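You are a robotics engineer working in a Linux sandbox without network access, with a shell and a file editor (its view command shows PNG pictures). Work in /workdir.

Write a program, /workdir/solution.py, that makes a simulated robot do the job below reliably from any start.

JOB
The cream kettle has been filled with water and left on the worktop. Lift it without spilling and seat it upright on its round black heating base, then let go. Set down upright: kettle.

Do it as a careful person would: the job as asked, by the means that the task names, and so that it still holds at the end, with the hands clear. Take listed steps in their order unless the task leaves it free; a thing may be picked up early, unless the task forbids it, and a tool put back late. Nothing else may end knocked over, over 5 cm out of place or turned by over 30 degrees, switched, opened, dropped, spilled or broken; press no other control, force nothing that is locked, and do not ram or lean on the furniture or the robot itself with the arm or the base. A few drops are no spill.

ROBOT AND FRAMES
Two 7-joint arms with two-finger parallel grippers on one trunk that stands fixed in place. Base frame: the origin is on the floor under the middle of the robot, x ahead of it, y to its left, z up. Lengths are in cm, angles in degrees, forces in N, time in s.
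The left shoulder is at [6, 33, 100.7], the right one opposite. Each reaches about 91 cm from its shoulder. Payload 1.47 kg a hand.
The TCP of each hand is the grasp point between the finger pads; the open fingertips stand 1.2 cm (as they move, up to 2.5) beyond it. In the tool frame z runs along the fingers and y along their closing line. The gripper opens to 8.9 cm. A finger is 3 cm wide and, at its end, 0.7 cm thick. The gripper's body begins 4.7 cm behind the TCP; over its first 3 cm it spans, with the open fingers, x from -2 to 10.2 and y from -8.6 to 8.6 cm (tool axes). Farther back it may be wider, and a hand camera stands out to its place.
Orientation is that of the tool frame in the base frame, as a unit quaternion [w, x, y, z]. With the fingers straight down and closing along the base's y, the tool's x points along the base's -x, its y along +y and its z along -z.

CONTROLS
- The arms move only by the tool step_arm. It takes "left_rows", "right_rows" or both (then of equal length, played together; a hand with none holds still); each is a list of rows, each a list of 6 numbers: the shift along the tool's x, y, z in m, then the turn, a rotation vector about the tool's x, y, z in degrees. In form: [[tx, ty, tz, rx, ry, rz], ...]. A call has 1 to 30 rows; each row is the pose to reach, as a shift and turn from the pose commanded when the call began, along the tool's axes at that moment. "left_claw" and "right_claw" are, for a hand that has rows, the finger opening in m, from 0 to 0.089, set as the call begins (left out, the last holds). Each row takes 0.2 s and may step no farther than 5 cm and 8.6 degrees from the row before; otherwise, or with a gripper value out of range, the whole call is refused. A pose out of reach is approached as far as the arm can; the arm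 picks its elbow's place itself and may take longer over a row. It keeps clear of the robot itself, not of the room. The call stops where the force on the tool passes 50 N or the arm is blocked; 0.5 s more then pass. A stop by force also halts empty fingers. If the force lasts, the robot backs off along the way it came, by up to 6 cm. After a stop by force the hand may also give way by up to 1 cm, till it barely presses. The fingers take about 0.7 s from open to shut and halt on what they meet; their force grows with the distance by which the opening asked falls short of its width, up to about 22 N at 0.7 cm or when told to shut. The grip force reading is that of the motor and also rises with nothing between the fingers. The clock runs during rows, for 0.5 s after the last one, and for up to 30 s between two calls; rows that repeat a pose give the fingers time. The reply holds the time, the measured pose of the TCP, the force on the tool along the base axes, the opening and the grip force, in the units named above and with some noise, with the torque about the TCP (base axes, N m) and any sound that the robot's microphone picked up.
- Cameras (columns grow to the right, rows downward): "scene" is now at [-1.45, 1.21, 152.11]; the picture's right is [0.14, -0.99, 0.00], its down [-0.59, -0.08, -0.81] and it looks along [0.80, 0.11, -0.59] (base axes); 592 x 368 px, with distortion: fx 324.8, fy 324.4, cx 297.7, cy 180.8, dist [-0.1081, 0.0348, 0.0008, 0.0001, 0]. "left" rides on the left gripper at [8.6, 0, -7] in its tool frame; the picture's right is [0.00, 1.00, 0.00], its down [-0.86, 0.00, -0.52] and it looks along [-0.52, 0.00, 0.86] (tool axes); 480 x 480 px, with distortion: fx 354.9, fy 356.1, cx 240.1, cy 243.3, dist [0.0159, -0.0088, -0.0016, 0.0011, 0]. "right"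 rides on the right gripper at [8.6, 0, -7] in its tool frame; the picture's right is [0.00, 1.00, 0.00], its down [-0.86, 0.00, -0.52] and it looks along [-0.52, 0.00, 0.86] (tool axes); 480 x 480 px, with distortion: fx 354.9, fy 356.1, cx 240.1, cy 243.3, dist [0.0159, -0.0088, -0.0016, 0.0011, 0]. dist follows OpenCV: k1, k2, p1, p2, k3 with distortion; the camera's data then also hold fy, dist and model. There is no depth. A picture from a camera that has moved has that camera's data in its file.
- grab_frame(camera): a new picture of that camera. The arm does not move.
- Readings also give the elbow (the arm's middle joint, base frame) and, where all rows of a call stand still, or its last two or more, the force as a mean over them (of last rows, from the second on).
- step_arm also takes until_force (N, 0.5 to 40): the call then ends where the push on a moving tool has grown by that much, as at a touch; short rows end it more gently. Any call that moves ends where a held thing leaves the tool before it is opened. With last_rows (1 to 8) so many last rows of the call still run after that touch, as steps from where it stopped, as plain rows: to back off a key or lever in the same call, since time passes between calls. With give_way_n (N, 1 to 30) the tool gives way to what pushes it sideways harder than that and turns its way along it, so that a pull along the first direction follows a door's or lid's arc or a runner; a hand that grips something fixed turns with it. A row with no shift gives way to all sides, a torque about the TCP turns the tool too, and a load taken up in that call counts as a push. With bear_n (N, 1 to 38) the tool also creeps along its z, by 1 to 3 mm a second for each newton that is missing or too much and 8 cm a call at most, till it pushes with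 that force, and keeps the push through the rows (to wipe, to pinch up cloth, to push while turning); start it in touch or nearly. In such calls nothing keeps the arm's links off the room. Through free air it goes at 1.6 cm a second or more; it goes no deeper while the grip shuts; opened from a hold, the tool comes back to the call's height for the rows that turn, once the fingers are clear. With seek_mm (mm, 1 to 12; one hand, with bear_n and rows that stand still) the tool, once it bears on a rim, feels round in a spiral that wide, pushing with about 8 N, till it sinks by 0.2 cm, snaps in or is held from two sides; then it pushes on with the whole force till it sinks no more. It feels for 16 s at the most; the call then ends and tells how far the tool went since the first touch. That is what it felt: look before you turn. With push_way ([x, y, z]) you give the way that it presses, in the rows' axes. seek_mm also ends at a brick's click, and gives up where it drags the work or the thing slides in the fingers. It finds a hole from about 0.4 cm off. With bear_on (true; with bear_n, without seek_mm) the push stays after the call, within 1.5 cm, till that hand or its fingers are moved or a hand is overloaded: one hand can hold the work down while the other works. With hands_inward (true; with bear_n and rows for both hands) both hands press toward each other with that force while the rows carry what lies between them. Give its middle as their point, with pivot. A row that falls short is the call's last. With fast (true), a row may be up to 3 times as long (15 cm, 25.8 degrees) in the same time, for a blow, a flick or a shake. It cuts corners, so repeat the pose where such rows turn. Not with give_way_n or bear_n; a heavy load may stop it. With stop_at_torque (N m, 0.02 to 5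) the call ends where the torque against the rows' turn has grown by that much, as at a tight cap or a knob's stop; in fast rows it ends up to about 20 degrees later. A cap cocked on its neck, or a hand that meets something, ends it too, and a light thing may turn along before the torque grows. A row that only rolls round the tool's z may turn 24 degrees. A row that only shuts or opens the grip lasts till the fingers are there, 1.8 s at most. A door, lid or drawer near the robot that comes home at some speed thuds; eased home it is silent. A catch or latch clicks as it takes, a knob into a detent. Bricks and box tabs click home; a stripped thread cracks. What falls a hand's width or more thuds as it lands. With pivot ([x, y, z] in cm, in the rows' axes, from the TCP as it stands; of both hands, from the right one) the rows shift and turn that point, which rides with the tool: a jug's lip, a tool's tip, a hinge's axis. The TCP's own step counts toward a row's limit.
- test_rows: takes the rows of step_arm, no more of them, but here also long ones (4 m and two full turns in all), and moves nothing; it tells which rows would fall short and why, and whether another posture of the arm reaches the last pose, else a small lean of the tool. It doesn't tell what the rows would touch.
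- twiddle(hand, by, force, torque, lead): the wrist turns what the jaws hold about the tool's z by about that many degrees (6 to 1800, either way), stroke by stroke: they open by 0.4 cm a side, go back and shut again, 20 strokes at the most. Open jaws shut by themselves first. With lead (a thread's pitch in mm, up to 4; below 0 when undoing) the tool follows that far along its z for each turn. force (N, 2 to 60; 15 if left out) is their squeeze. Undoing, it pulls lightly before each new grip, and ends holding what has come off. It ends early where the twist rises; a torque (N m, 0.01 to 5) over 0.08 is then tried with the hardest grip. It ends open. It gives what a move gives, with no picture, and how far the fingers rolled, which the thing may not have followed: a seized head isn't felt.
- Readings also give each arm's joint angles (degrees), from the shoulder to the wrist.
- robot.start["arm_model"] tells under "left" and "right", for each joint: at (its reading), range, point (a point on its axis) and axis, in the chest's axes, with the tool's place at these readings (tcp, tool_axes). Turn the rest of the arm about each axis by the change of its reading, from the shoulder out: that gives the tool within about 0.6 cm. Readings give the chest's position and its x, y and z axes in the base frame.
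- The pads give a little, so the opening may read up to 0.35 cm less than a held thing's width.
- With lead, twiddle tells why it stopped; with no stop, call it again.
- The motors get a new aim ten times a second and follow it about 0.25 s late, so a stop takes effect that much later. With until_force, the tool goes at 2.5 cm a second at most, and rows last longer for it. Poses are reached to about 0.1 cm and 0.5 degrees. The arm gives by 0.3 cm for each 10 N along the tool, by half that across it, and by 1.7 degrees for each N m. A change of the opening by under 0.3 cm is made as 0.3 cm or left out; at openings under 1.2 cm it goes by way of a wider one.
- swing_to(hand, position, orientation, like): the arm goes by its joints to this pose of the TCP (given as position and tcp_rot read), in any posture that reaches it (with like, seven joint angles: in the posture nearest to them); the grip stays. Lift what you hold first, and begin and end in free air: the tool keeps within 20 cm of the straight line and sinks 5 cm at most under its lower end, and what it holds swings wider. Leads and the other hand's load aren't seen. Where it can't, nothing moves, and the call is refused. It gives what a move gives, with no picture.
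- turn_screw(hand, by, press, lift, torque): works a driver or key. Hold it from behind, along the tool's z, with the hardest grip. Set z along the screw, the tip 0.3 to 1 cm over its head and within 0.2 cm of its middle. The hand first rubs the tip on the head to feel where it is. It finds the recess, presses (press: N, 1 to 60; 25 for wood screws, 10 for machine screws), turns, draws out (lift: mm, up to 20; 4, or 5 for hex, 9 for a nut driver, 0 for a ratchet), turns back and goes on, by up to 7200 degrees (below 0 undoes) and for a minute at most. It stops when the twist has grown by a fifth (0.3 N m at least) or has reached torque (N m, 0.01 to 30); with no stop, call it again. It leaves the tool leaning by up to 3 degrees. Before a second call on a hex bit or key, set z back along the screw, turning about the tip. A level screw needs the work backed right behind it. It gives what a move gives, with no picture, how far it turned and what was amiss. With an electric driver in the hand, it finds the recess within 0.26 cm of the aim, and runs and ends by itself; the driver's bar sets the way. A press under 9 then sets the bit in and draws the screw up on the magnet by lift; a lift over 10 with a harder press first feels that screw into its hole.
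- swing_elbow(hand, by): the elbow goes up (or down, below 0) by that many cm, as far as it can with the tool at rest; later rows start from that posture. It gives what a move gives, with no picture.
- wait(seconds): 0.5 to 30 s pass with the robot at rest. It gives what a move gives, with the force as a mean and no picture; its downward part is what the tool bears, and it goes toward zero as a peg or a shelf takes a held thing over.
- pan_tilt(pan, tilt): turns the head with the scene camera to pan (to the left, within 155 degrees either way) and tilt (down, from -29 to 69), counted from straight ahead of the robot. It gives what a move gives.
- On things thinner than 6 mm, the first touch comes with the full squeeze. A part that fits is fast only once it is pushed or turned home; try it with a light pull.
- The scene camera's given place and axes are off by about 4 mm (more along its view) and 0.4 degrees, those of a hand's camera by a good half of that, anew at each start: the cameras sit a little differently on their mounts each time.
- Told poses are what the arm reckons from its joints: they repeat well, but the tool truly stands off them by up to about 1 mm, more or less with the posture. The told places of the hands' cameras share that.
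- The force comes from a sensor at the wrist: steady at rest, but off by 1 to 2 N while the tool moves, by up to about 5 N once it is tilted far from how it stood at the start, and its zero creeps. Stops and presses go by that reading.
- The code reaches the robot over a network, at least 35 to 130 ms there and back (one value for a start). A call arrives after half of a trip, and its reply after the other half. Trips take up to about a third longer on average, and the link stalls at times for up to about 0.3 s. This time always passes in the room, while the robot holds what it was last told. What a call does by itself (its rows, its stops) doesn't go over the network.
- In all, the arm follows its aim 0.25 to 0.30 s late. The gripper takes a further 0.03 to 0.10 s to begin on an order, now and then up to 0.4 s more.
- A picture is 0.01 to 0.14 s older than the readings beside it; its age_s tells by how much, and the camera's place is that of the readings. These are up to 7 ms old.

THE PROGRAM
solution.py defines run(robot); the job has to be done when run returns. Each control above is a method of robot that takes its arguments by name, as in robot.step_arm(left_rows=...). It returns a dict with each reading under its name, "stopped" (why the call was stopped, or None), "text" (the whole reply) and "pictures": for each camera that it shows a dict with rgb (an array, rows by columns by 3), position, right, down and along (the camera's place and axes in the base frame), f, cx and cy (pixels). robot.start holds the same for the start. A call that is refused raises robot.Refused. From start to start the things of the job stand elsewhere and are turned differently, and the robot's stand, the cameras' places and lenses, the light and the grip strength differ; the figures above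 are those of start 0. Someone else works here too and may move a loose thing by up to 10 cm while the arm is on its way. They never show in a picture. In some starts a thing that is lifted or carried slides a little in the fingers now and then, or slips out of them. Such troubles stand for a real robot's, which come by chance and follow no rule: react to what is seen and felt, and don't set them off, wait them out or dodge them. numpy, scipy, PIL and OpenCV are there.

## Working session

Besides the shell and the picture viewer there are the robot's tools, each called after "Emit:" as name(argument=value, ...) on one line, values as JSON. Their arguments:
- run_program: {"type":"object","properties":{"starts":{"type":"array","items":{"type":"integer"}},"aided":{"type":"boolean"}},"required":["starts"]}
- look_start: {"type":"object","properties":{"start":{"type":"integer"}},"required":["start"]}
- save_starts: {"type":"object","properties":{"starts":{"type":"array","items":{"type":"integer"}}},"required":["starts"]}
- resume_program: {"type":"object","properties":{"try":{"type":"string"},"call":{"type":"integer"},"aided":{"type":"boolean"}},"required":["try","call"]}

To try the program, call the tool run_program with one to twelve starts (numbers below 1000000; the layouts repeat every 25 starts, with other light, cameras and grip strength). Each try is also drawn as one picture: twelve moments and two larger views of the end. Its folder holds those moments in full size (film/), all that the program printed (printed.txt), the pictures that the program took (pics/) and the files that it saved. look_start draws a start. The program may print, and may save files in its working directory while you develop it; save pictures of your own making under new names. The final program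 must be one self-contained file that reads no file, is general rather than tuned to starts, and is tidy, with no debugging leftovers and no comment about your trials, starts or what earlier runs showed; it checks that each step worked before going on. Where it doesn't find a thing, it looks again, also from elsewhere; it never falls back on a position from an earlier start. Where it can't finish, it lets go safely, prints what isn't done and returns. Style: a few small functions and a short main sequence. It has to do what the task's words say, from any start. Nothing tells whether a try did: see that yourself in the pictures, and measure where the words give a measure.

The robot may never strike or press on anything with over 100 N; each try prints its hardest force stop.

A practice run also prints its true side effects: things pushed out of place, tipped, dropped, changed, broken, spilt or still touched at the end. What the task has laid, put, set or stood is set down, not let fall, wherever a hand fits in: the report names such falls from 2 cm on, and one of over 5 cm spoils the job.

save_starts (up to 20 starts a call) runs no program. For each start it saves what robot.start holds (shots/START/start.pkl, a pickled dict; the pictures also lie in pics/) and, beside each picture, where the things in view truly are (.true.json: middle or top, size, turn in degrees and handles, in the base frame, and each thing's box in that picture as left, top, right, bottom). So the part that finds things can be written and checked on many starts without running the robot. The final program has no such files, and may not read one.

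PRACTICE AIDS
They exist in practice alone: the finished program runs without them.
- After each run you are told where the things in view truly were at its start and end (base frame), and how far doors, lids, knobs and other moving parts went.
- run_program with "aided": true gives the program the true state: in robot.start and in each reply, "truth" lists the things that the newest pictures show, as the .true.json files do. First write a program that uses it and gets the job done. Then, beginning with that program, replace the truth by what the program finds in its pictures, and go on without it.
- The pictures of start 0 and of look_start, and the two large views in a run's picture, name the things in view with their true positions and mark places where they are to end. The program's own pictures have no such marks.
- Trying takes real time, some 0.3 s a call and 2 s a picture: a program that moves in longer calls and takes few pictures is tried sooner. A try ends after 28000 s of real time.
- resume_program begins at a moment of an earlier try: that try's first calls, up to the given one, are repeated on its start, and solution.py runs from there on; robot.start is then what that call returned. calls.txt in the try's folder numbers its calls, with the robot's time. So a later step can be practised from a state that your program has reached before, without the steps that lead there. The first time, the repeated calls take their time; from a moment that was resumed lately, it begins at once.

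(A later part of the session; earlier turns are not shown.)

Emit:
run_program(starts=[50,53,54,55,56,57,58,59,61,63,67,69])

```text
start 50: the program ran to its end; ended at 71 s after 42 calls; force stops 0; side effects: none; picture: runs/018_start50/film.png
truly, at the start (base frame, cm): kettle middle [62.5, 33.0, 100.8], turned -117.0 degrees; kettle base middle [98.8, 0.8, 92.1], turned -85.0 degrees; kettle switch middle [52.8, 35.3, 93.2], turned to -0.0 degrees (shut 0.0, open 14.0)
truly, at the end (base frame, cm): kettle middle [95.9, -1.1, 103.1], turned -148.0 degrees; kettle base middle [98.8, 0.8, 92.1], turned -85.0 degrees; folded tea towel middle [88.0, 28.0, 91.8], turned -84.0 degrees; kettle switch middle [88.8, 5.9, 95.5], turned to 0.0 degrees (shut 0.0, open 14.0); washing-up liquid middle [99.0, 43.0, 102.2], turned -75.0 degrees; kettle lid middle [98.3, 0.3, 113.2], turned to -0.0 degrees (shut 0.0, open 82.0); kettle base cord middle [97.1, 8.7, 97.6]; kettle base plug middle [107.8, 10.0, 107.0], turned -90.0 degrees
truly, parts that move: kettle switch turns from 0 (shut) to 14 (open) degrees: -0 at the start, -0 to -0 on the way, 0 at the end; kettle lid turns from 0 (shut) to 82 (open) degrees: -0 at the start, -0 to -0 on the way, -0 at the end
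Done: the kettle stands on its base.

start 53: the program ran to its end; ended at 101 s after 58 calls; force stops 0; side effects: none; picture: runs/018_start53/film.png
truly, at the start (base frame, cm): kettle middle [58.5, 23.5, 100.8], turned 38.0 degrees; kettle base middle [98.1, 4.6, 92.1], turned -108.0 degrees; kettle lid middle [56.2, 21.9, 110.9], turned to -0.0 degrees (shut 0.0, open 82.0)
truly, at the end (base frame, cm): kettle middle [95.6, 6.0, 102.4], turned 151.0 degrees; kettle base middle [98.1, 4.6, 92.1], turned -108.0 degrees; kettle lid middle [98.0, 4.6, 112.5], turned to -0.0 degrees (shut 0.0, open 82.0)
truly, parts that move: kettle lid turns from 0 (shut) to 82 (open) degrees: -0 at the start, -0 to -0 on the way, -0 at the end; kettle switch turns from 0 (shut) to 14 (open) degrees: -0 at the start, -0 to -0 on the way, 0 at the end
Done: the kettle stands on its base.

start 54: the program ran to its end; ended at 159 s after 94 calls; force stops 0; side effects: none; picture: runs/018_start54/film.png
truly, at the start (base frame, cm): kettle middle [63.0, 14.3, 100.8], turned -160.0 degrees; kettle base middle [87.7, -16.7, 92.1], turned -84.0 degrees; kettle lid middle [65.7, 15.2, 110.9], turned to -0.0 degrees (shut 0.0, open 82.0); kettle switch middle [57.5, 22.6, 93.2], turned to -0.0 degrees (shut 0.0, open 14.0)
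truly, at the end (base frame, cm): kettle middle [85.9, -14.5, 102.4], turned 129.0 degrees; kettle base middle [87.7, -16.7, 92.1], turned -84.0 degrees; kettle lid middle [87.6, -16.7, 112.5], turned to -0.0 degrees (shut 0.0, open 82.0)
truly, parts that move: kettle lid turns from 0 (shut) to 82 (open) degrees: -0 at the start, -0 to -0 on the way, -0 at the end; kettle switch turns from 0 (shut) to 14 (open) degrees: -0 at the start, -0 to -0 on the way, 0 at the end
Setback: the right arm did not take a fit posture.
Setback: the right arm did not take a fit posture.
Setback: the right arm did not take a fit posture.
Looking again: the base is not in sight.
Done: the kettle stands on its base.

start 55: the program ran to its end; ended at 104 s after 58 calls; force stops 0; side effects: none; picture: runs/018_start55/film.png
truly, at the start (base frame, cm): kettle middle [60.5, 10.1, 100.8], turned -38.0 degrees; kettle base middle [98.2, -5.4, 92.1], turned 2.0 degrees; kettle lid middle [58.3, 11.8, 110.9], turned to -0.0 degrees (shut 0.0, open 82.0); kettle switch middle [56.5, 1.0, 93.2], turned to -0.0 degrees (shut 0.0, open 14.0)
truly, at the end (base frame, cm): kettle middle [95.6, -6.8, 102.4], turned -151.0 degrees; kettle base middle [98.2, -5.4, 92.1], turned 2.0 degrees; folded tea towel middle [88.0, 23.0, 91.8], turned -84.0 degrees; washing-up liquid middle [99.0, 38.0, 102.2], turned -75.0 degrees; kettle switch middle [88.9, 0.5, 94.8], turned to 0.0 degrees (shut 0.0, open 14.0); kettle lid middle [98.1, -5.5, 112.5], turned to -0.0 degrees (shut 0.0, open 82.0); kettle base cord middle [100.4, 9.0, 95.5]; kettle base plug middle [107.8, 5.0, 107.0], turned -90.0 degrees
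truly, parts that move: kettle lid turns from 0 (shut) to 82 (open) degrees: -0 at the start, -0 to -0 on the way, -0 at the end; kettle switch turns from 0 (shut) to 14 (open) degrees: -0 at the start, -0 to -0 on the way, 0 at the end
Done: the kettle stands on its base.

start 56: the program ran to its end; ended at 120 s after 59 calls; force stops 0; side effects: none; picture: runs/018_start56/film.png
truly, at the start (base frame, cm): kettle middle [61.8, 8.9, 100.8], turned 18.0 degrees; kettle base middle [89.8, -17.2, 92.1], turned -102.0 degrees; kettle lid middle [59.1, 8.2, 110.9], turned to -0.0 degrees (shut 0.0, open 82.0)
truly, at the end (base frame, cm): kettle middle [87.3, -18.7, 102.4], turned -149.0 degrees; kettle base middle [89.8, -17.2, 92.1], turned -102.0 degrees; folded tea towel middle [88.0, 28.0, 91.8], turned -84.0 degrees; kettle lid middle [89.7, -17.4, 112.5], turned to -0.0 degrees (shut 0.0, open 82.0); kettle switch middle [80.2, -11.7, 94.8], turned to 0.0 degrees (shut 0.0, open 14.0); kettle base plug middle [107.8, 10.0, 107.0], turned -90.0 degrees
truly, parts that move: kettle lid turns from 0 (shut) to 82 (open) degrees: -0 at the start, -0 to -0 on the way, -0 at the end; kettle switch turns from 0 (shut) to 14 (open) degrees: -0 at the start, -0 to -0 on the way, 0 at the end
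Done: the kettle stands on its base.

start 57: the program ran to its end; ended at 69 s after 42 calls; force stops 0; side effects: none; picture: runs/018_start57/film.png
truly, at the start (base frame, cm): kettle middle [65.0, -13.9, 100.8], turned -101.0 degrees; kettle base middle [93.2, -21.5, 92.1], turned 0.0 degrees; kettle lid middle [65.6, -11.1, 110.9], turned to -0.0 degrees (shut 0.0, open 82.0); kettle switch middle [55.1, -14.4, 93.2], turned to -0.0 degrees (shut 0.0, open 14.0)
truly, at the end (base frame, cm): kettle middle [90.6, -22.7, 102.4], turned -161.0 degrees; kettle base middle [93.2, -21.5, 92.1], turned 0.0 degrees; folded tea towel middle [93.0, 23.0, 91.8], turned -84.0 degrees; kettle lid middle [93.3, -21.9, 112.5], turned to -0.0 degrees (shut 0.0, open 82.0); kettle switch middle [85.2, -14.4, 94.8], turned to 0.0 degrees (shut 0.0, open 14.0); kettle base cord middle [101.2, -1.4, 95.6]; kettle base plug middle [112.8, 5.0, 107.0], turned -90.0 degrees
truly, parts that move: kettle lid turns from 0 (shut) to 82 (open) degrees: -0 at the start, -0 to -0 on the way, -0 at the end; kettle switch turns from 0 (shut) to 14 (open) degrees: -0 at the start, -0 to -0 on the way, 0 at the end
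Done: the kettle stands on its base.

start 58: the program ran to its end; ended at 62 s after 42 calls; force stops 0; side effects: none; picture: runs/018_start58/film.png
truly, at the start (base frame, cm): kettle middle [60.2, 15.1, 100.8], turned -86.0 degrees; kettle base middle [80.7, -7.8, 92.1], turned -94.0 degrees; kettle lid middle [60.1, 17.9, 110.9], turned to -0.0 degrees (shut 0.0, open 82.0); kettle switch middle [50.7, 12.1, 93.2], turned to -0.0 degrees (shut 0.0, open 14.0)
truly, at the end (base frame, cm): kettle middle [78.5, -9.6, 102.4], turned -141.0 degrees; kettle base middle [80.7, -7.8, 92.1], turned -95.0 degrees; kettle lid middle [80.8, -7.9, 112.5], turned to -0.0 degrees (shut 0.0, open 82.0); kettle switch middle [70.6, -3.5, 94.8], turned to 0.0 degrees (shut 0.0, open 14.0); folded tea towel middle [88.0, 28.0, 91.8], turned -84.0 degrees
truly, parts that move: kettle lid turns from 0 (shut) to 82 (open) degrees: -0 at the start, -0 to -0 on the way, -0 at the end; kettle switch turns from 0 (shut) to 14 (open) degrees: -0 at the start, -0 to -0 on the way, 0 at the end
Done: the kettle stands on its base.

start 59: the program ran to its end; ended at 108 s after 59 calls; force stops 0; side effects: none; picture: runs/018_start59/film.png
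truly, at the start (base frame, cm): kettle middle [61.8, 37.7, 100.8], turned -143.0 degrees; kettle base middle [98.2, 4.6, 92.1], turned -139.0 degrees
truly, at the end (base frame, cm): kettle middle [95.8, 6.0, 102.4], turned 150.0 degrees; kettle base middle [98.2, 4.6, 92.1], turned -139.0 degrees; kettle lid middle [98.2, 4.5, 112.5], turned to -0.0 degrees (shut 0.0, open 82.0)
truly, parts that move: kettle lid turns from 0 (shut) to 82 (open) degrees: -0 at the start, -0 to -0 on the way, -0 at the end; kettle switch turns from 0 (shut) to 14 (open) degrees: -0 at the start, -0 to -0 on the way, 0 at the end
Done: the kettle stands on its base.

start 61: the program ran to its end; ended at 180 s after 95 calls; force stops 0; side effects: none; picture: runs/018_start61/film.png
truly, at the start (base frame, cm): kettle middle [62.3, 14.8, 100.8], turned -47.0 degrees; kettle base middle [98.1, -0.4, 92.1], turned -88.0 degrees; kettle lid middle [60.5, 16.9, 110.9], turned to -0.0 degrees (shut 0.0, open 82.0); kettle switch middle [56.8, 6.5, 93.2], turned to -0.0 degrees (shut 0.0, open 14.0)
truly, at the end (base frame, cm): kettle middle [94.6, -2.0, 102.4], turned -149.0 degrees; kettle base middle [97.2, -0.6, 92.1], turned -88.0 degrees; folded tea towel middle [88.0, 28.0, 91.8], turned -84.0 degrees; kettle switch middle [87.5, 5.0, 94.8], turned to 0.0 degrees (shut 0.0, open 14.0); kettle lid middle [97.0, -0.6, 112.5], turned to -0.0 degrees (shut 0.0, open 82.0); washing-up liquid middle [99.0, 43.0, 102.2], turned -75.0 degrees; kettle base plug middle [107.8, 10.0, 107.0], turned -90.0 degrees
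truly, parts that move: kettle lid turns from 0 (shut) to 82 (open) degrees: -0 at the start, -0 to -0 on the way, -0 at the end; kettle switch turns from 0 (shut) to 14 (open) degrees: -0 at the start, -0 to -0 on the way, 0 at the end
Setback: the hand was stopped over the base.
Done: the kettle stands on its base.

start 63: the program ran to its end; ended at 107 s after 59 calls; force stops 0; side effects: none; picture: runs/018_start63/film.png
truly, at the start (base frame, cm): kettle middle [61.8, 27.0, 100.8], turned 87.0 degrees; kettle base middle [86.2, -8.2, 92.1], turned -55.0 degrees
truly, at the end (base frame, cm): kettle middle [84.6, -6.0, 102.4], turned 133.0 degrees; kettle base middle [86.3, -8.2, 92.1], turned -55.0 degrees; kettle lid middle [86.5, -8.1, 112.5], turned to -0.0 degrees (shut 0.0, open 82.0)
truly, parts that move: kettle lid turns from 0 (shut) to 82 (open) degrees: -0 at the start, -0 to -0 on the way, -0 at the end; kettle switch turns from 0 (shut) to 14 (open) degrees: -0 at the start, -0 to -0 on the way, 0 at the end
Done: the kettle stands on its base.

start 67: the program ran to its end; ended at 109 s after 58 calls; force stops 0; side effects: none; picture: runs/018_start67/film.png
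truly, at the start (base frame, cm): kettle middle [62.1, 3.7, 100.8], turned 13.0 degrees; kettle base middle [88.0, -12.9, 92.1], turned -4.0 degrees; kettle lid middle [59.3, 3.1, 110.9], turned to -0.0 degrees (shut 0.0, open 82.0); kettle switch middle [66.6, -5.1, 93.2], turned to -0.0 degrees (shut 0.0, open 14.0)
truly, at the end (base frame, cm): kettle middle [85.7, -10.9, 102.4], turned 138.0 degrees; kettle base middle [88.0, -12.9, 92.1], turned -4.0 degrees; kettle lid middle [87.7, -12.9, 112.5], turned to -0.0 degrees (shut 0.0, open 82.0)
truly, parts that move: kettle lid turns from 0 (shut) to 82 (open) degrees: -0 at the start, -0 to -0 on the way, -0 at the end; kettle switch turns from 0 (shut) to 14 (open) degrees: -0 at the start, -0 to -0 on the way, 0 at the end
Done: the kettle stands on its base.

start 69: the program ran to its end; ended at 69 s after 42 calls; force stops 0; side effects: none; picture: runs/018_start69/film.png
truly, at the start (base frame, cm): kettle middle [63.4, 8.7, 100.8], turned -92.0 degrees; kettle base middle [98.2, -5.4, 92.1], turned 26.0 degrees; kettle switch middle [53.7, 6.6, 93.2], turned to -0.0 degrees (shut 0.0, open 14.0); kettle lid middle [63.5, 11.5, 110.9], turned to -0.0 degrees (shut 0.0, open 82.0)
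truly, at the end (base frame, cm): kettle middle [95.6, -6.8, 102.4], turned -152.0 degrees; kettle base middle [98.2, -5.4, 92.1], turned 26.0 degrees; folded tea towel middle [88.0, 23.0, 91.8], turned -84.0 degrees; washing-up liquid middle [99.0, 38.0, 102.2], turned -75.0 degrees; kettle switch middle [88.9, 0.5, 94.8], turned to 0.0 degrees (shut 0.0, open 14.0); kettle base cord middle [97.9, 7.4, 96.4]; kettle lid middle [98.1, -5.5, 112.5], turned to -0.0 degrees (shut 0.0, open 82.0); kettle base plug middle [107.8, 5.0, 107.0], turned -90.0 degrees
truly, parts that move: kettle switch turns from 0 (shut) to 14 (open) degrees: -0 at the start, -0 to -0 on the way, 0 at the end; kettle lid turns from 0 (shut) to 82 (open) degrees: -0 at the start, -0 to -0 on the way, -0 at the end
Done: the kettle stands on its base.
```

```bash
cd /workdir; ls; ls dev dev/p runs; cat dev/p/1_geo.py dev/p/2_see.py
```

```text
__pycache__
dev
pics
runs
shots
solution.py
start0
dev:
base.py
build.sh
calib.py
debug.py
draw.py
e1.py
e10.py
e11.py
e2.py
e3.py
e4.py
e5.py
e6.py
e7.py
e8.py
e9.py
ends.py
geo.py
kin.py
lib.py
logs.py
p
plan.py
show.sh
sweep.py
sweep2.py
sweep3.py
sweep4.py
sweep5.py
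vis.py

dev/p:
1_geo.py
2_see.py
3_plan.py
4_rig.py
5_job.py

runs:
002_start0
003_start10
004_start10
005_start10
006_start1
007_start6
008_start6
009_start12
010_start7
011_start10
011_start6
012_start0
012_start1
012_start2
012_start3
012_start4
012_start5
012_start7
012_start8
012_start9
013_start0
013_start1
013_start10
013_start11
013_start12
013_start14
013_start16
013_start18
013_start19
013_start2
013_start5
014_start1
015_start8
016_start0
016_start1
016_start10
016_start2
017_start36
017_start37
017_start38
017_start39
017_start40
017_start41
017_start42
017_start43
017_start44
018_start50
018_start53
018_start54
018_start55
018_start56
018_start57
018_start58
018_start59
018_start61
018_start63
018_start67
018_start69
"""Lift the filled kettle and seat it on its heating base.

One hand hooks into the handle from behind, so that the kettle hangs level, while the other hand's camera watches.
A handle that points away from the arms is first turned round from above, with the kettle left standing.

Lengths are in cm and angles in degrees. A pose is a hand's (position, rotation matrix). A place is a thing's
(x, y, z of the middle of its foot, yaw, tilt about x, tilt about y); the kettle's yaw is the way its handle points.
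"""
import cv2
import numpy as np
from scipy.ndimage import map_coordinates, maximum_filter
from scipy.spatial.transform import Rotation

UP = np.array([0., 0., 1.])
SIDE = {'left': 1, 'right': -1}
OTHER = {'left': 'right', 'right': 'left'}
WORKTOP, WORKTOP_EDGE = 91., 46.
KETTLE_HEIGHT, KETTLE_WEIGHT = 23., 14.
SEAT_HEIGHT, SEAT_PLAY = 1.6, .8
HOOK_RADIUS, HOOK_HEIGHT = 8.6, 15.
LINK_RADIUS, LEAST_BEND, KETTLE_REACH = 5.5, 30., 97.3


class Setback(Exception):
    """A step did not work."""


def check(condition, complaint):
    if not condition:
        raise Setback(complaint)


# Geometry

def unit(vectors):
    return vectors / np.linalg.norm(vectors, axis=-1, keepdims=True)


def heading(degrees):
    angle = np.radians(degrees)
    return np.stack([np.cos(angle), np.sin(angle), 0 * angle], -1)


def bearing(origin, target):
    return np.degrees(np.arctan2(target[1] - origin[1], target[0] - origin[0]))


def apart(a, b):
    return np.hypot(a[0] - b[0], a[1] - b[1])


def wrap(degrees):
    return (degrees + 180) % 360 - 180


def attitude(place):
    return Rotation.from_euler('zxy', place[..., 3:], degrees=True).as_matrix()


def tool_frame(head, pitch):
    """Fingers pointing along head and pitched down, with the camera on top."""
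    cos, sin = np.cos(np.radians(pitch)), np.sin(np.radians(pitch))
    x, z = sin * heading(head) + cos * UP, cos * heading(head) - sin * UP
    return np.column_stack([x, np.cross(z, x), z])


def steps(route, stride):
    """Poses along the route, at most stride cm and twice as many degrees apart."""
    for (start, frame), (end, end_frame) in zip(route, route[1:]):
        turn = Rotation.from_matrix(frame.T @ end_frame).as_rotvec()
        count = int(max(np.linalg.norm(end - start), np.degrees(np.linalg.norm(turn)) / 2) / stride) + 1
        for part in np.arange(1, count + 1) / count:
            yield start + part * (end - start), frame @ Rotation.from_rotvec(part * turn).as_matrix()


# Seeing
# A shape is a table of points on its dark-to-light outlines. Each row holds an anchor, the outline's tangent, the level
# and upright half-axes of the rounding about the anchor, and the side (1 up, -1 down, 0 any) on which it shows.

def ring(radius, height, side, span=180, dark_inside=True, dome=0.):
    return [[*(heading(angle) * radius * (not dome) + height * UP), *heading(angle + (90 if dark_inside else -90)),
             radius * bool(dome), dome, side] for angle in np.arange(3. - span, span, 6)]


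def tube(corners, radius):
    line = np.insert(corners, 1, 0, 1)
    return [[*(a + part * (b - a)), *(way * (b - a)), radius, radius, 0] for a, b in zip(line, line[1:])
            for part in np.linspace(0, 1, round(np.linalg.norm(b - a) / .8), endpoint=False) for way in (1, -1)]


BODY = np.array(ring(7.7, 1.7, 1, dark_inside=False) + ring(5.8, 19.55, -1, 132) + ring(5.8, 20.15, 1, 132, dome=.65))
HANDLE = np.array(tube([(7, 18), (9.4, 18.2), (10.7, 17.8), (11.9, 16.4), (12.45, 7.4), (12.1, 6), (10.9, 4.8), (8.4, 4.05)], 1.1))
KETTLE = np.vstack([BODY, HANDLE])
BASE = np.array(ring(9, 2.3, 1) + ring(9, .3, -1))


def project(picture, points):
    x, y, depth = np.moveaxis((points - picture['position']) @ picture['axes'].T, -1, 0)
    x, y = np.clip(np.array([x, y]) / np.maximum(depth, 1e-3), -1.6, 1.6)
    k1, k2, p1, p2, k3 = picture['dist']
    r2 = x * x + y * y
    gain = 1 + r2 * (k1 + r2 * (k2 + r2 * k3))
    return np.stack([picture['cy'] + picture['fy'] * (y * gain + 2 * p2 * x * y + p1 * (r2 + 2 * y * y)),
                     picture['cx'] + picture['f'] * (x * gain + 2 * p1 * x * y + p2 * (r2 + 2 * x * x))])


def develop(picture):
    """Adds the camera's axes and a smooth brightness image, in which wood and cream are light."""
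    brightness = cv2.GaussianBlur(picture['rgb'].astype(np.float32) @ np.float32([.6, .3, .1]), (0, 0), .7) + 6
    return dict(picture, brightness=brightness, position=np.array(picture['position']),
                axes=np.array([picture['right'], picture['down'], picture['along']]))


def brightness_at(picture, points):
    return map_coordinates(picture['brightness'], project(picture, points), order=1, mode='nearest')


def behind_kettle(points, eye, kettle):
    ray, start = eye - points, points - kettle[..., None, :3]
    nearest = -np.sum(start[..., :2] * ray[..., :2], -1) / np.sum(ray[..., :2] ** 2, -1)
    spot = start + np.clip(np.minimum(nearest, (20.5 - start[..., 2]) / ray[..., 2]), 0, 1)[..., None] * ray
    return (np.hypot(spot[..., 0], spot[..., 1]) < 8.1 - .08 * spot[..., 2]) & (spot[..., 2] > -.5)


def outline(shape, places, picture, kettle):
    """The shape's outline points at these places, their directions from dark to light, and which of them are in view."""
    turn, eye, axes = attitude(places).swapaxes(-1, -2), picture['position'], shape[:, [6, 6, 7]]
    anchors = points = shape[:, :3] @ turn + places[..., None, :3]
    for _ in range(2):
        normals = unit(np.cross(shape[:, 3:6] @ turn, eye - points))
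        points = anchors + axes * unit(axes * normals + 1e-9)
    row, column = project(picture, points)
    rows, columns = picture['brightness'].shape
    seen = (normals[..., 2] * shape[:, 8] >= 0) & (np.minimum(row, column) > 4) & (row < rows - 5) & (column < columns - 5)
    on_body = (shape[:, 8] != 0) & (places is kettle)
    return points, normals, seen & (on_body | ~behind_kettle(points, eye, kettle))


def contrast(shape, places, picture, kettle):
    points, normals, seen = outline(shape, places, picture, kettle)
    dark = np.minimum(brightness_at(picture, points - .4 * normals), brightness_at(picture, points - 1.1 * normals))
    step = np.log(brightness_at(picture, points + 1.2 * normals) / dark)
    return np.sum(np.clip(step, -.3, 1) * seen, -1) / np.maximum(seen.sum(-1), len(shape) / 4)


def search(shape, pictures, heights, kettle=None):
    """The place on the worktop at which the shape's outlines stand out most."""
    places = np.stack(np.meshgrid(np.arange(48., 104), np.arange(-36., 60), heights, 0, 0, 0), -1).reshape(96, 56, -1, 6)
    flat = places.reshape(-1, 6)
    scores = [contrast(shape[::3], flat, picture, flat if kettle is None else kettle).reshape(96, 56, -1) for picture in pictures]
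    return flat[np.argmax(sum(score + maximum_filter(score, (3, 3, 1)) for score in scores))]


def edge_offsets(picture, points, normals, reach):
    """How far along its normal each point's edge lies, whether that edge is clear, and a pixel's size there."""
    pixel = np.linalg.norm(points - picture['position'], axis=1) / picture['f']
    offsets = np.linspace(-1, 1, 41) * (reach + 4 * pixel[:, None])
    profile = brightness_at(picture, points[:, None] + offsets[..., None] * normals[:, None])
    rise, between = np.maximum(np.diff(profile), 0), (offsets[:, 1:] + offsets[:, :-1]) / 2
    peak = np.argmax(rise / np.sqrt(profile[:, 1:]) * np.exp(-(between / offsets[:, :1]) ** 2), 1)
    near = np.abs(between - between[np.arange(len(peak)), peak, None]) < 2.5 * pixel[:, None]
    offset = np.average(between, 1, near * rise ** 2 + 1e-9)
    dark, light = (brightness_at(picture, points + (offset + side * 2.5 * pixel)[:, None] * normals) for side in (-1, 1))
    return offset, light > 1.35 * dark, pixel


def fit(pictures, kettle, base, kettle_spread):
    """Kettle and base fitted to the edges near them, and for each the share of its outline that its best picture shows.

    The cameras' small mounting errors are fitted along, so that they cancel between the two things.
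    """
    spread = np.vstack([kettle_spread, [3, 3, .2, 1, 1, 1], np.tile(.3, (len(pictures), 6))])
    change = np.zeros_like(spread)
    for reach in (2, 1.6, 1.2, .8, .5, .3, .2, .2):
        places = list(change[:2] + [kettle, base])
        rows, misses, support = [np.diag(1 / spread.ravel())], [-(change / spread).ravel()], [0, 0]
        for camera, picture in enumerate(pictures, 2):
            picture = dict(picture, position=picture['position'] + change[camera, :3],
                           axes=picture['axes'] @ attitude(change[camera]).T)
            for thing, shape in enumerate((KETTLE, BASE)):
                points, normals, seen = outline(shape, places[thing], picture, places[0])
                offset, clear, pixel = edge_offsets(picture, points, normals, reach)
                rates = np.zeros((len(points), *spread.shape))
                for index, centre, sign in ((thing, places[thing][:3], 1), (camera, picture['position'], -1)):
                    rates[:, index] = sign * np.hstack([normals, np.radians(np.cross(points - centre, normals)[:, [2, 0, 1]])])
                weight = (seen & clear) / (.2 + 2 * pixel + reach / 2) / np.sqrt(1 + (offset / (reach / 2 + pixel)) ** 4)
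                rows.append(rates.reshape(len(points), -1) * weight[:, None])
                misses.append(offset * weight)
                hits = np.sum(seen & clear & (np.abs(offset) < .15 + pixel))
                support[thing] = max(support[thing], hits / max(seen.sum(), len(shape) / 4))
        change += np.linalg.lstsq(np.vstack(rows), np.concatenate(misses), rcond=None)[0].reshape(-1, 6)
    return *(change[:2] + [kettle, base]), support


def find_kettle(pictures):
    kettle = search(BODY, pictures, [WORKTOP, WORKTOP + SEAT_HEIGHT])
    turned = kettle + np.arange(0, 360, 3)[:, None] * np.eye(6)[3]
    return turned[np.argmax(sum(contrast(HANDLE, turned, picture, kettle) for picture in pictures))]
```

```bash
cd /workdir; cat dev/p/3_plan.py dev/p/4_rig.py
```

```text
# Planning

class Arm:
    """The kinematics of one arm, for many postures q at a time."""

    def __init__(self, start, hand):
        model, chest = start['arm_model'][hand], np.array(start['chest position'])
        self.zero, self.limits = np.array(model['at']), np.array(model['range'])
        self.points, self.tcp = np.array(model['point']) + chest, np.array(model['tcp']) + chest
        self.axes = np.array(model['axis']) / np.linalg.norm(model['axis'], axis=1)[:, None]
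        self.frame = Rotation.from_matrix(np.transpose(model['tool_axes'])).as_matrix()
        self.shoulder, self.mirror = self.points[0], self.axes[0, 2]

    def forward(self, q):
        turned, shift, points, axes = np.tile(np.eye(3), (len(q), 1, 1)), np.zeros((len(q), 3)), [], []
        for point, axis, angle in zip(self.points, self.axes, np.radians(q - self.zero).T):
            points.append(turned @ point + shift)
            axes.append(turned @ axis)
            turned = turned @ Rotation.from_rotvec(angle[:, None] * axis).as_matrix()
            shift = points[-1] - turned @ point
        return turned @ self.tcp + shift, turned @ self.frame, np.stack(points, 1), np.stack(axes, 1)

    def solve(self, q, pose, rounds):
        """The postures nearest to q that reach the pose, and by how much they miss it."""
        for _ in range(rounds):
            tcp, frame, points, axes = self.forward(q)
            miss = np.hstack([pose[0] - tcp, 25 * Rotation.from_matrix(pose[1] @ frame.swapaxes(1, 2)).as_rotvec()])
            rates = np.concatenate([np.cross(axes, tcp[:, None] - points), 25 * axes], 2)
            step = (rates @ np.linalg.solve(rates.swapaxes(1, 2) @ rates + .5 * np.eye(6), miss[..., None]))[..., 0]
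            q = np.clip(q + np.degrees(step / np.maximum(1, np.abs(step).max(1, keepdims=True) / .4)), *self.limits.T)
        return q, np.linalg.norm(miss, axis=1)

    def balls(self, q):
        """The middles of balls that fill the elbow, the forearm, the wrist and, with the last three, the hand."""
        tcp, frame, points, axes = self.forward(q)
        elbow = [points[:, 3] + side * axes[:, 3] for side in (-4.5, 4.5)]
        forearm = [points[:, 4] - back * self.mirror * axes[:, 4] for back in (10, 18, 26)]
        wrist = [points[:, 4] + side * axes[:, 5] for side in (-4, 4)]
        hand = [tcp + frame @ spot for spot in ([0, 0, -24], [0, 0, -17], [6, 0, -9], [0, 3, -3], [0, -3, -3])]
        return np.stack(elbow + forearm + wrist + hand, 1)

    def strain(self, q):
        """The torque on the shoulder's lifting joint with the kettle in the hand, in N m; it gives in at about 50."""
        tcp, frame, points, axes = self.forward(q)
        upper_arm, forearm = self.mirror * axes[:, 2], self.mirror * axes[:, 4]
        weights = [(18.3, points[:, 1] + 12.9 * upper_arm), (16.1, points[:, 3] - .8 * upper_arm),
                   (16.9, points[:, 4] - 22.7 * forearm), (15, points[:, 4] - 2.3 * forearm),
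                   (21, tcp - 16.2 * frame[..., 2]), (KETTLE_WEIGHT, tcp + 8.6 * frame[..., 2])]
        moment = sum(weight * np.cross(spot - points[:, 1], UP) for weight, spot in weights) / 100
        return np.abs(np.sum(moment * axes[:, 1], 1))


def clearance(balls, top, obstacles):
    """How far the balls keep from the robot's other parts and from all on the worktop up to the height top."""
    room = np.hypot(np.maximum(WORKTOP_EDGE - balls[..., 0], 0), np.maximum(balls[..., 2] - top, 0))
    robot = np.linalg.norm(balls[..., None, :] - obstacles, axis=-1).min(-1) - LINK_RADIUS
    return np.minimum(room, robot).min(-1) - LINK_RADIUS


def follow(arm, q, route, top, obstacles):
    """Where the postures end along the route, and their margins on it: 1 is ample, 0 is none."""
    margin = np.ones(len(q))
    for pose in steps(route, 3):
        moved, miss = arm.solve(q, pose, 4)
        free = np.minimum(moved - arm.limits[:, 0], arm.limits[:, 1] - moved).min(1)
        clear = clearance(arm.balls(moved)[:, :-3], top, obstacles)
        bend, jump = moved[:, 3] - LEAST_BEND, np.abs(moved - q).max(1)
        margin = np.min([margin, free / 20, clear / 5, bend / 10, 2 - jump / 20, 2 - miss / .1], 0)
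        q = moved
    return q, margin


def plan(rig, hand, route, top=WORKTOP, laden=False):
    """The worth of the route for this hand, on the scale of its margins, and the best posture to begin it in."""
    arm, now, obstacles = rig.arms[hand], rig.read(hand, 'joint angles'), rig.obstacles(hand)
    seeds = rig.chance.uniform([-140, -45, -140, 30, -170, 0, -170], [140, 45, 140, 150, 170, 130, 170], (200, 7))
    q, miss = arm.solve(np.vstack([now, seeds]), route[0], 30)
    q = q[(miss < .05) & (np.abs(q[:, 1]) < 48)]
    swing = now + np.linspace(.1, 1, 10)[:, None, None] * (q - now)
    q = q[np.all([clearance(arm.balls(posture), WORKTOP + KETTLE_HEIGHT, obstacles) > 0 for posture in swing], 0)] if len(q) else q
    if not len(q):
        return -np.inf, now
    end, worth = follow(arm, q, [route[0], *route], top, obstacles)
    worth -= np.abs(q - now).mean(1) / 1000 + laden * np.maximum(arm.strain(end) - 48, 0) / 10
    return worth.max(), q[worth.argmax()]


def hook_pose(foot, head, back=0., up=0.):
    """The hand in the handle of a kettle that stands at foot, or back and up from there."""
    return foot[:3] - (HOOK_RADIUS + back) * heading(head) + (HOOK_HEIGHT + up) * UP, tool_frame(head, -6)


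def hook_route(kettle):
    return [hook_pose(kettle, kettle[3] + 180, back, up) for back, up in ((12, 21), (10, 8), (9, 0), (0, 0))]


def carry_route(kettle, base, shoulder, slant):
    """Low over the worktop, then higher to pass over the base's cord, and with the last pose down over the base."""
    away, start = bearing(shoulder, base), np.array([*kettle[:2], WORKTOP])
    goal = np.array([*shoulder[:2], WORKTOP]) + min(apart(shoulder, base), KETTLE_REACH) * heading(away)
    hover, turn = goal - 5.5 * heading(away), wrap(away + slant - kettle[3] - 180)
    route = [hook_pose(start + part * (hover - start), kettle[3] + 180 + part * turn, up=up)
             for part, up in zip(np.linspace(0, 1, 6), (4, 4, 5, 7, 8, 8))]
    return route + [hook_pose(goal, away + slant, up=3.5)]


def turn_route(kettle, angle, shoulder):
    """Down onto the handle's top bar, round the kettle's axis and up again, the fingers slanting away from the shoulder."""
    away, bars = heading(bearing(shoulder, kettle)), heading(kettle[3] + np.linspace(0, angle, int(abs(angle) / 10) + 2))
    along, grips = .5 * away - .866 * UP, []
    camera_fits_over_lid = np.all(bars @ away < -.35)
    for bar in bars:
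        across = np.cross(along, -bar if camera_fits_over_lid else bar)
        across /= np.linalg.norm(across)
        grips.append((kettle[:3] + 9.8 * bar + 18.4 * UP, np.column_stack([np.cross(across, along), across, along])))
    ways = (-8 * along, -8 * along + 11 * UP - (apart(shoulder, kettle) - 52) * .6 * away)
    entry, leave = ([(position + way, frame) for way in ways] for position, frame in (grips[0], grips[-1]))
    return entry[::-1] + grips + leave


def plan_carry(rig, kettle, base):
    """The worth of the best way to take the kettle as it stands to the base, its hand, and its slant at the base."""
    beyond = {hand: max(apart(arm.shoulder, base) - KETTLE_REACH, 0) for hand, arm in rig.arms.items()}
    options = []
    for hand in (hand for hand in SIDE if beyond[hand] < beyond[OTHER[hand]] + .8):
        for slant in -SIDE[hand] * np.array([7, 12, 20]):
            carry = carry_route(kettle, base, rig.arms[hand].shoulder, slant)
            options.append((plan(rig, hand, hook_route(kettle) + carry, laden=True)[0], hand, slant))
    return max(options)


def plan_turn(rig, kettle, base):
    """The hand and the angle that turn the handle to where it can be hooked, or at least towards there."""
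    angles = np.arange(-180, 180, 15)
    worth = np.array([max(plan_carry(rig, kettle + [0, 0, 0, angle, 0, 0], base)[0], -1) for angle in angles])
    check(worth.max() > 0, 'no arm reaches both the kettle and the base')
    best = angles[np.argmax(2 * worth + np.roll(worth, 1) + np.roll(worth, -1) - np.abs(angles) / 300)]
    for angle in (best, best - 360 * np.sign(best), best / 2, best / 4):
        worth = {hand: plan(rig, hand, turn_route(kettle, angle, arm.shoulder), WORKTOP + 20)[0] for hand, arm in rig.arms.items()}
        hand = max(worth, key=worth.get)
        if worth[hand] > .5:
            return hand, angle
    raise Setback('no arm can turn the handle')


# Moving

class Rig:
    """The robot with its newest readings."""

    def __init__(self, robot):
        self.robot, self.state, self.chance = robot, dict(robot.start), np.random.default_rng(0)
        self.arms = {hand: Arm(robot.start, hand) for hand in SIDE}
        self.force_zero = dict.fromkeys(SIDE, 0.)

    def call(self, control, **arguments):
        try:
            self.state.update(getattr(self.robot, control)(**arguments))
        except self.robot.Refused as refusal:
            raise Setback(f'{control} was refused: {refusal}')
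        return self.state

    def read(self, hand, name):
        return np.array(self.state[f'{hand}_{name}'])

    def pose(self, hand):
        return self.read(hand, 'position'), Rotation.from_quat(np.roll(self.read(hand, 'tcp_rot'), -1)).as_matrix()

    def load(self, hand):
        return self.force_zero[hand] - self.read(hand, 'contact_force')[2]

    def obstacles(self, hand):
        """Balls that fill the other arm and the trunk."""
        other = self.arms[OTHER[hand]]
        balls = other.balls(self.read(OTHER[hand], 'joint angles')[None])[0]
        return np.vstack([balls, np.linspace(other.shoulder, balls[:2].mean(0), 4), np.linspace(80 * UP, 150 * UP, 8)])

    def margin(self, hand, route, top=WORKTOP):
        """The margin with which the arm can follow the route from its present posture."""
        posture = self.read(hand, 'joint angles')[None]
        return follow(self.arms[hand], posture, [self.pose(hand), *route], top, self.obstacles(hand))[1][0]

    def look(self, *cameras):
        return [develop(self.call('grab_frame', camera=camera)['pictures'][camera]) for camera in cameras]

    def grip(self, hand, opening):
        self.call('step_arm', **{f'{hand}_rows': [[0.] * 6] * 4, f'{hand}_claw': opening / 100})
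        return self.read(hand, 'finger_gap')

    def move(self, hand, route, stride=2., **options):
        """Follows the route, and tells whether the hand got to its end without a stop."""
        poses = list(steps([self.pose(hand), *route], stride))
        for first in range(0, len(poses), 30):
            position, frame = self.pose(hand)
            rows = [[*(p - position) @ frame / 100, *Rotation.from_matrix(frame.T @ f).as_rotvec(degrees=True)]
                    for p, f in poses[first:first + 30]]
            if self.call('step_arm', **{f'{hand}_rows': np.array(rows).tolist()}, **options)['stopped']:
                return False
        return True

    def shift(self, hand, by, stride=2., **options):
        position, frame = self.pose(hand)
        return self.move(hand, [(position + by, frame)], stride, **options)

    def swing(self, hand, route, top=WORKTOP, laden=False):
        """Brings the hand to the start of the route, in a posture from which it can follow it."""
        position, frame = route[0]
        for _ in range(3):
            worth, posture = plan(self, hand, route, top, laden)
            check(worth > 0, f'the {hand} arm has no safe way')
            try:
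                self.call('swing_to', hand=hand, position=position.tolist(), like=posture.tolist(),
                          orientation=np.roll(Rotation.from_matrix(frame).as_quat(), 1).tolist())
            except Setback:
                check(self.margin(hand, route[:1], WORKTOP + KETTLE_HEIGHT) > 0, f'the {hand} arm has no safe way')
                self.move(hand, route[:1], 4)
            check(not self.state['stopped'], f'the {hand} arm was stopped on its way')
            if self.margin(hand, route, top) > .25:
                return
        raise Setback(f'the {hand} arm did not take a fit posture')
```

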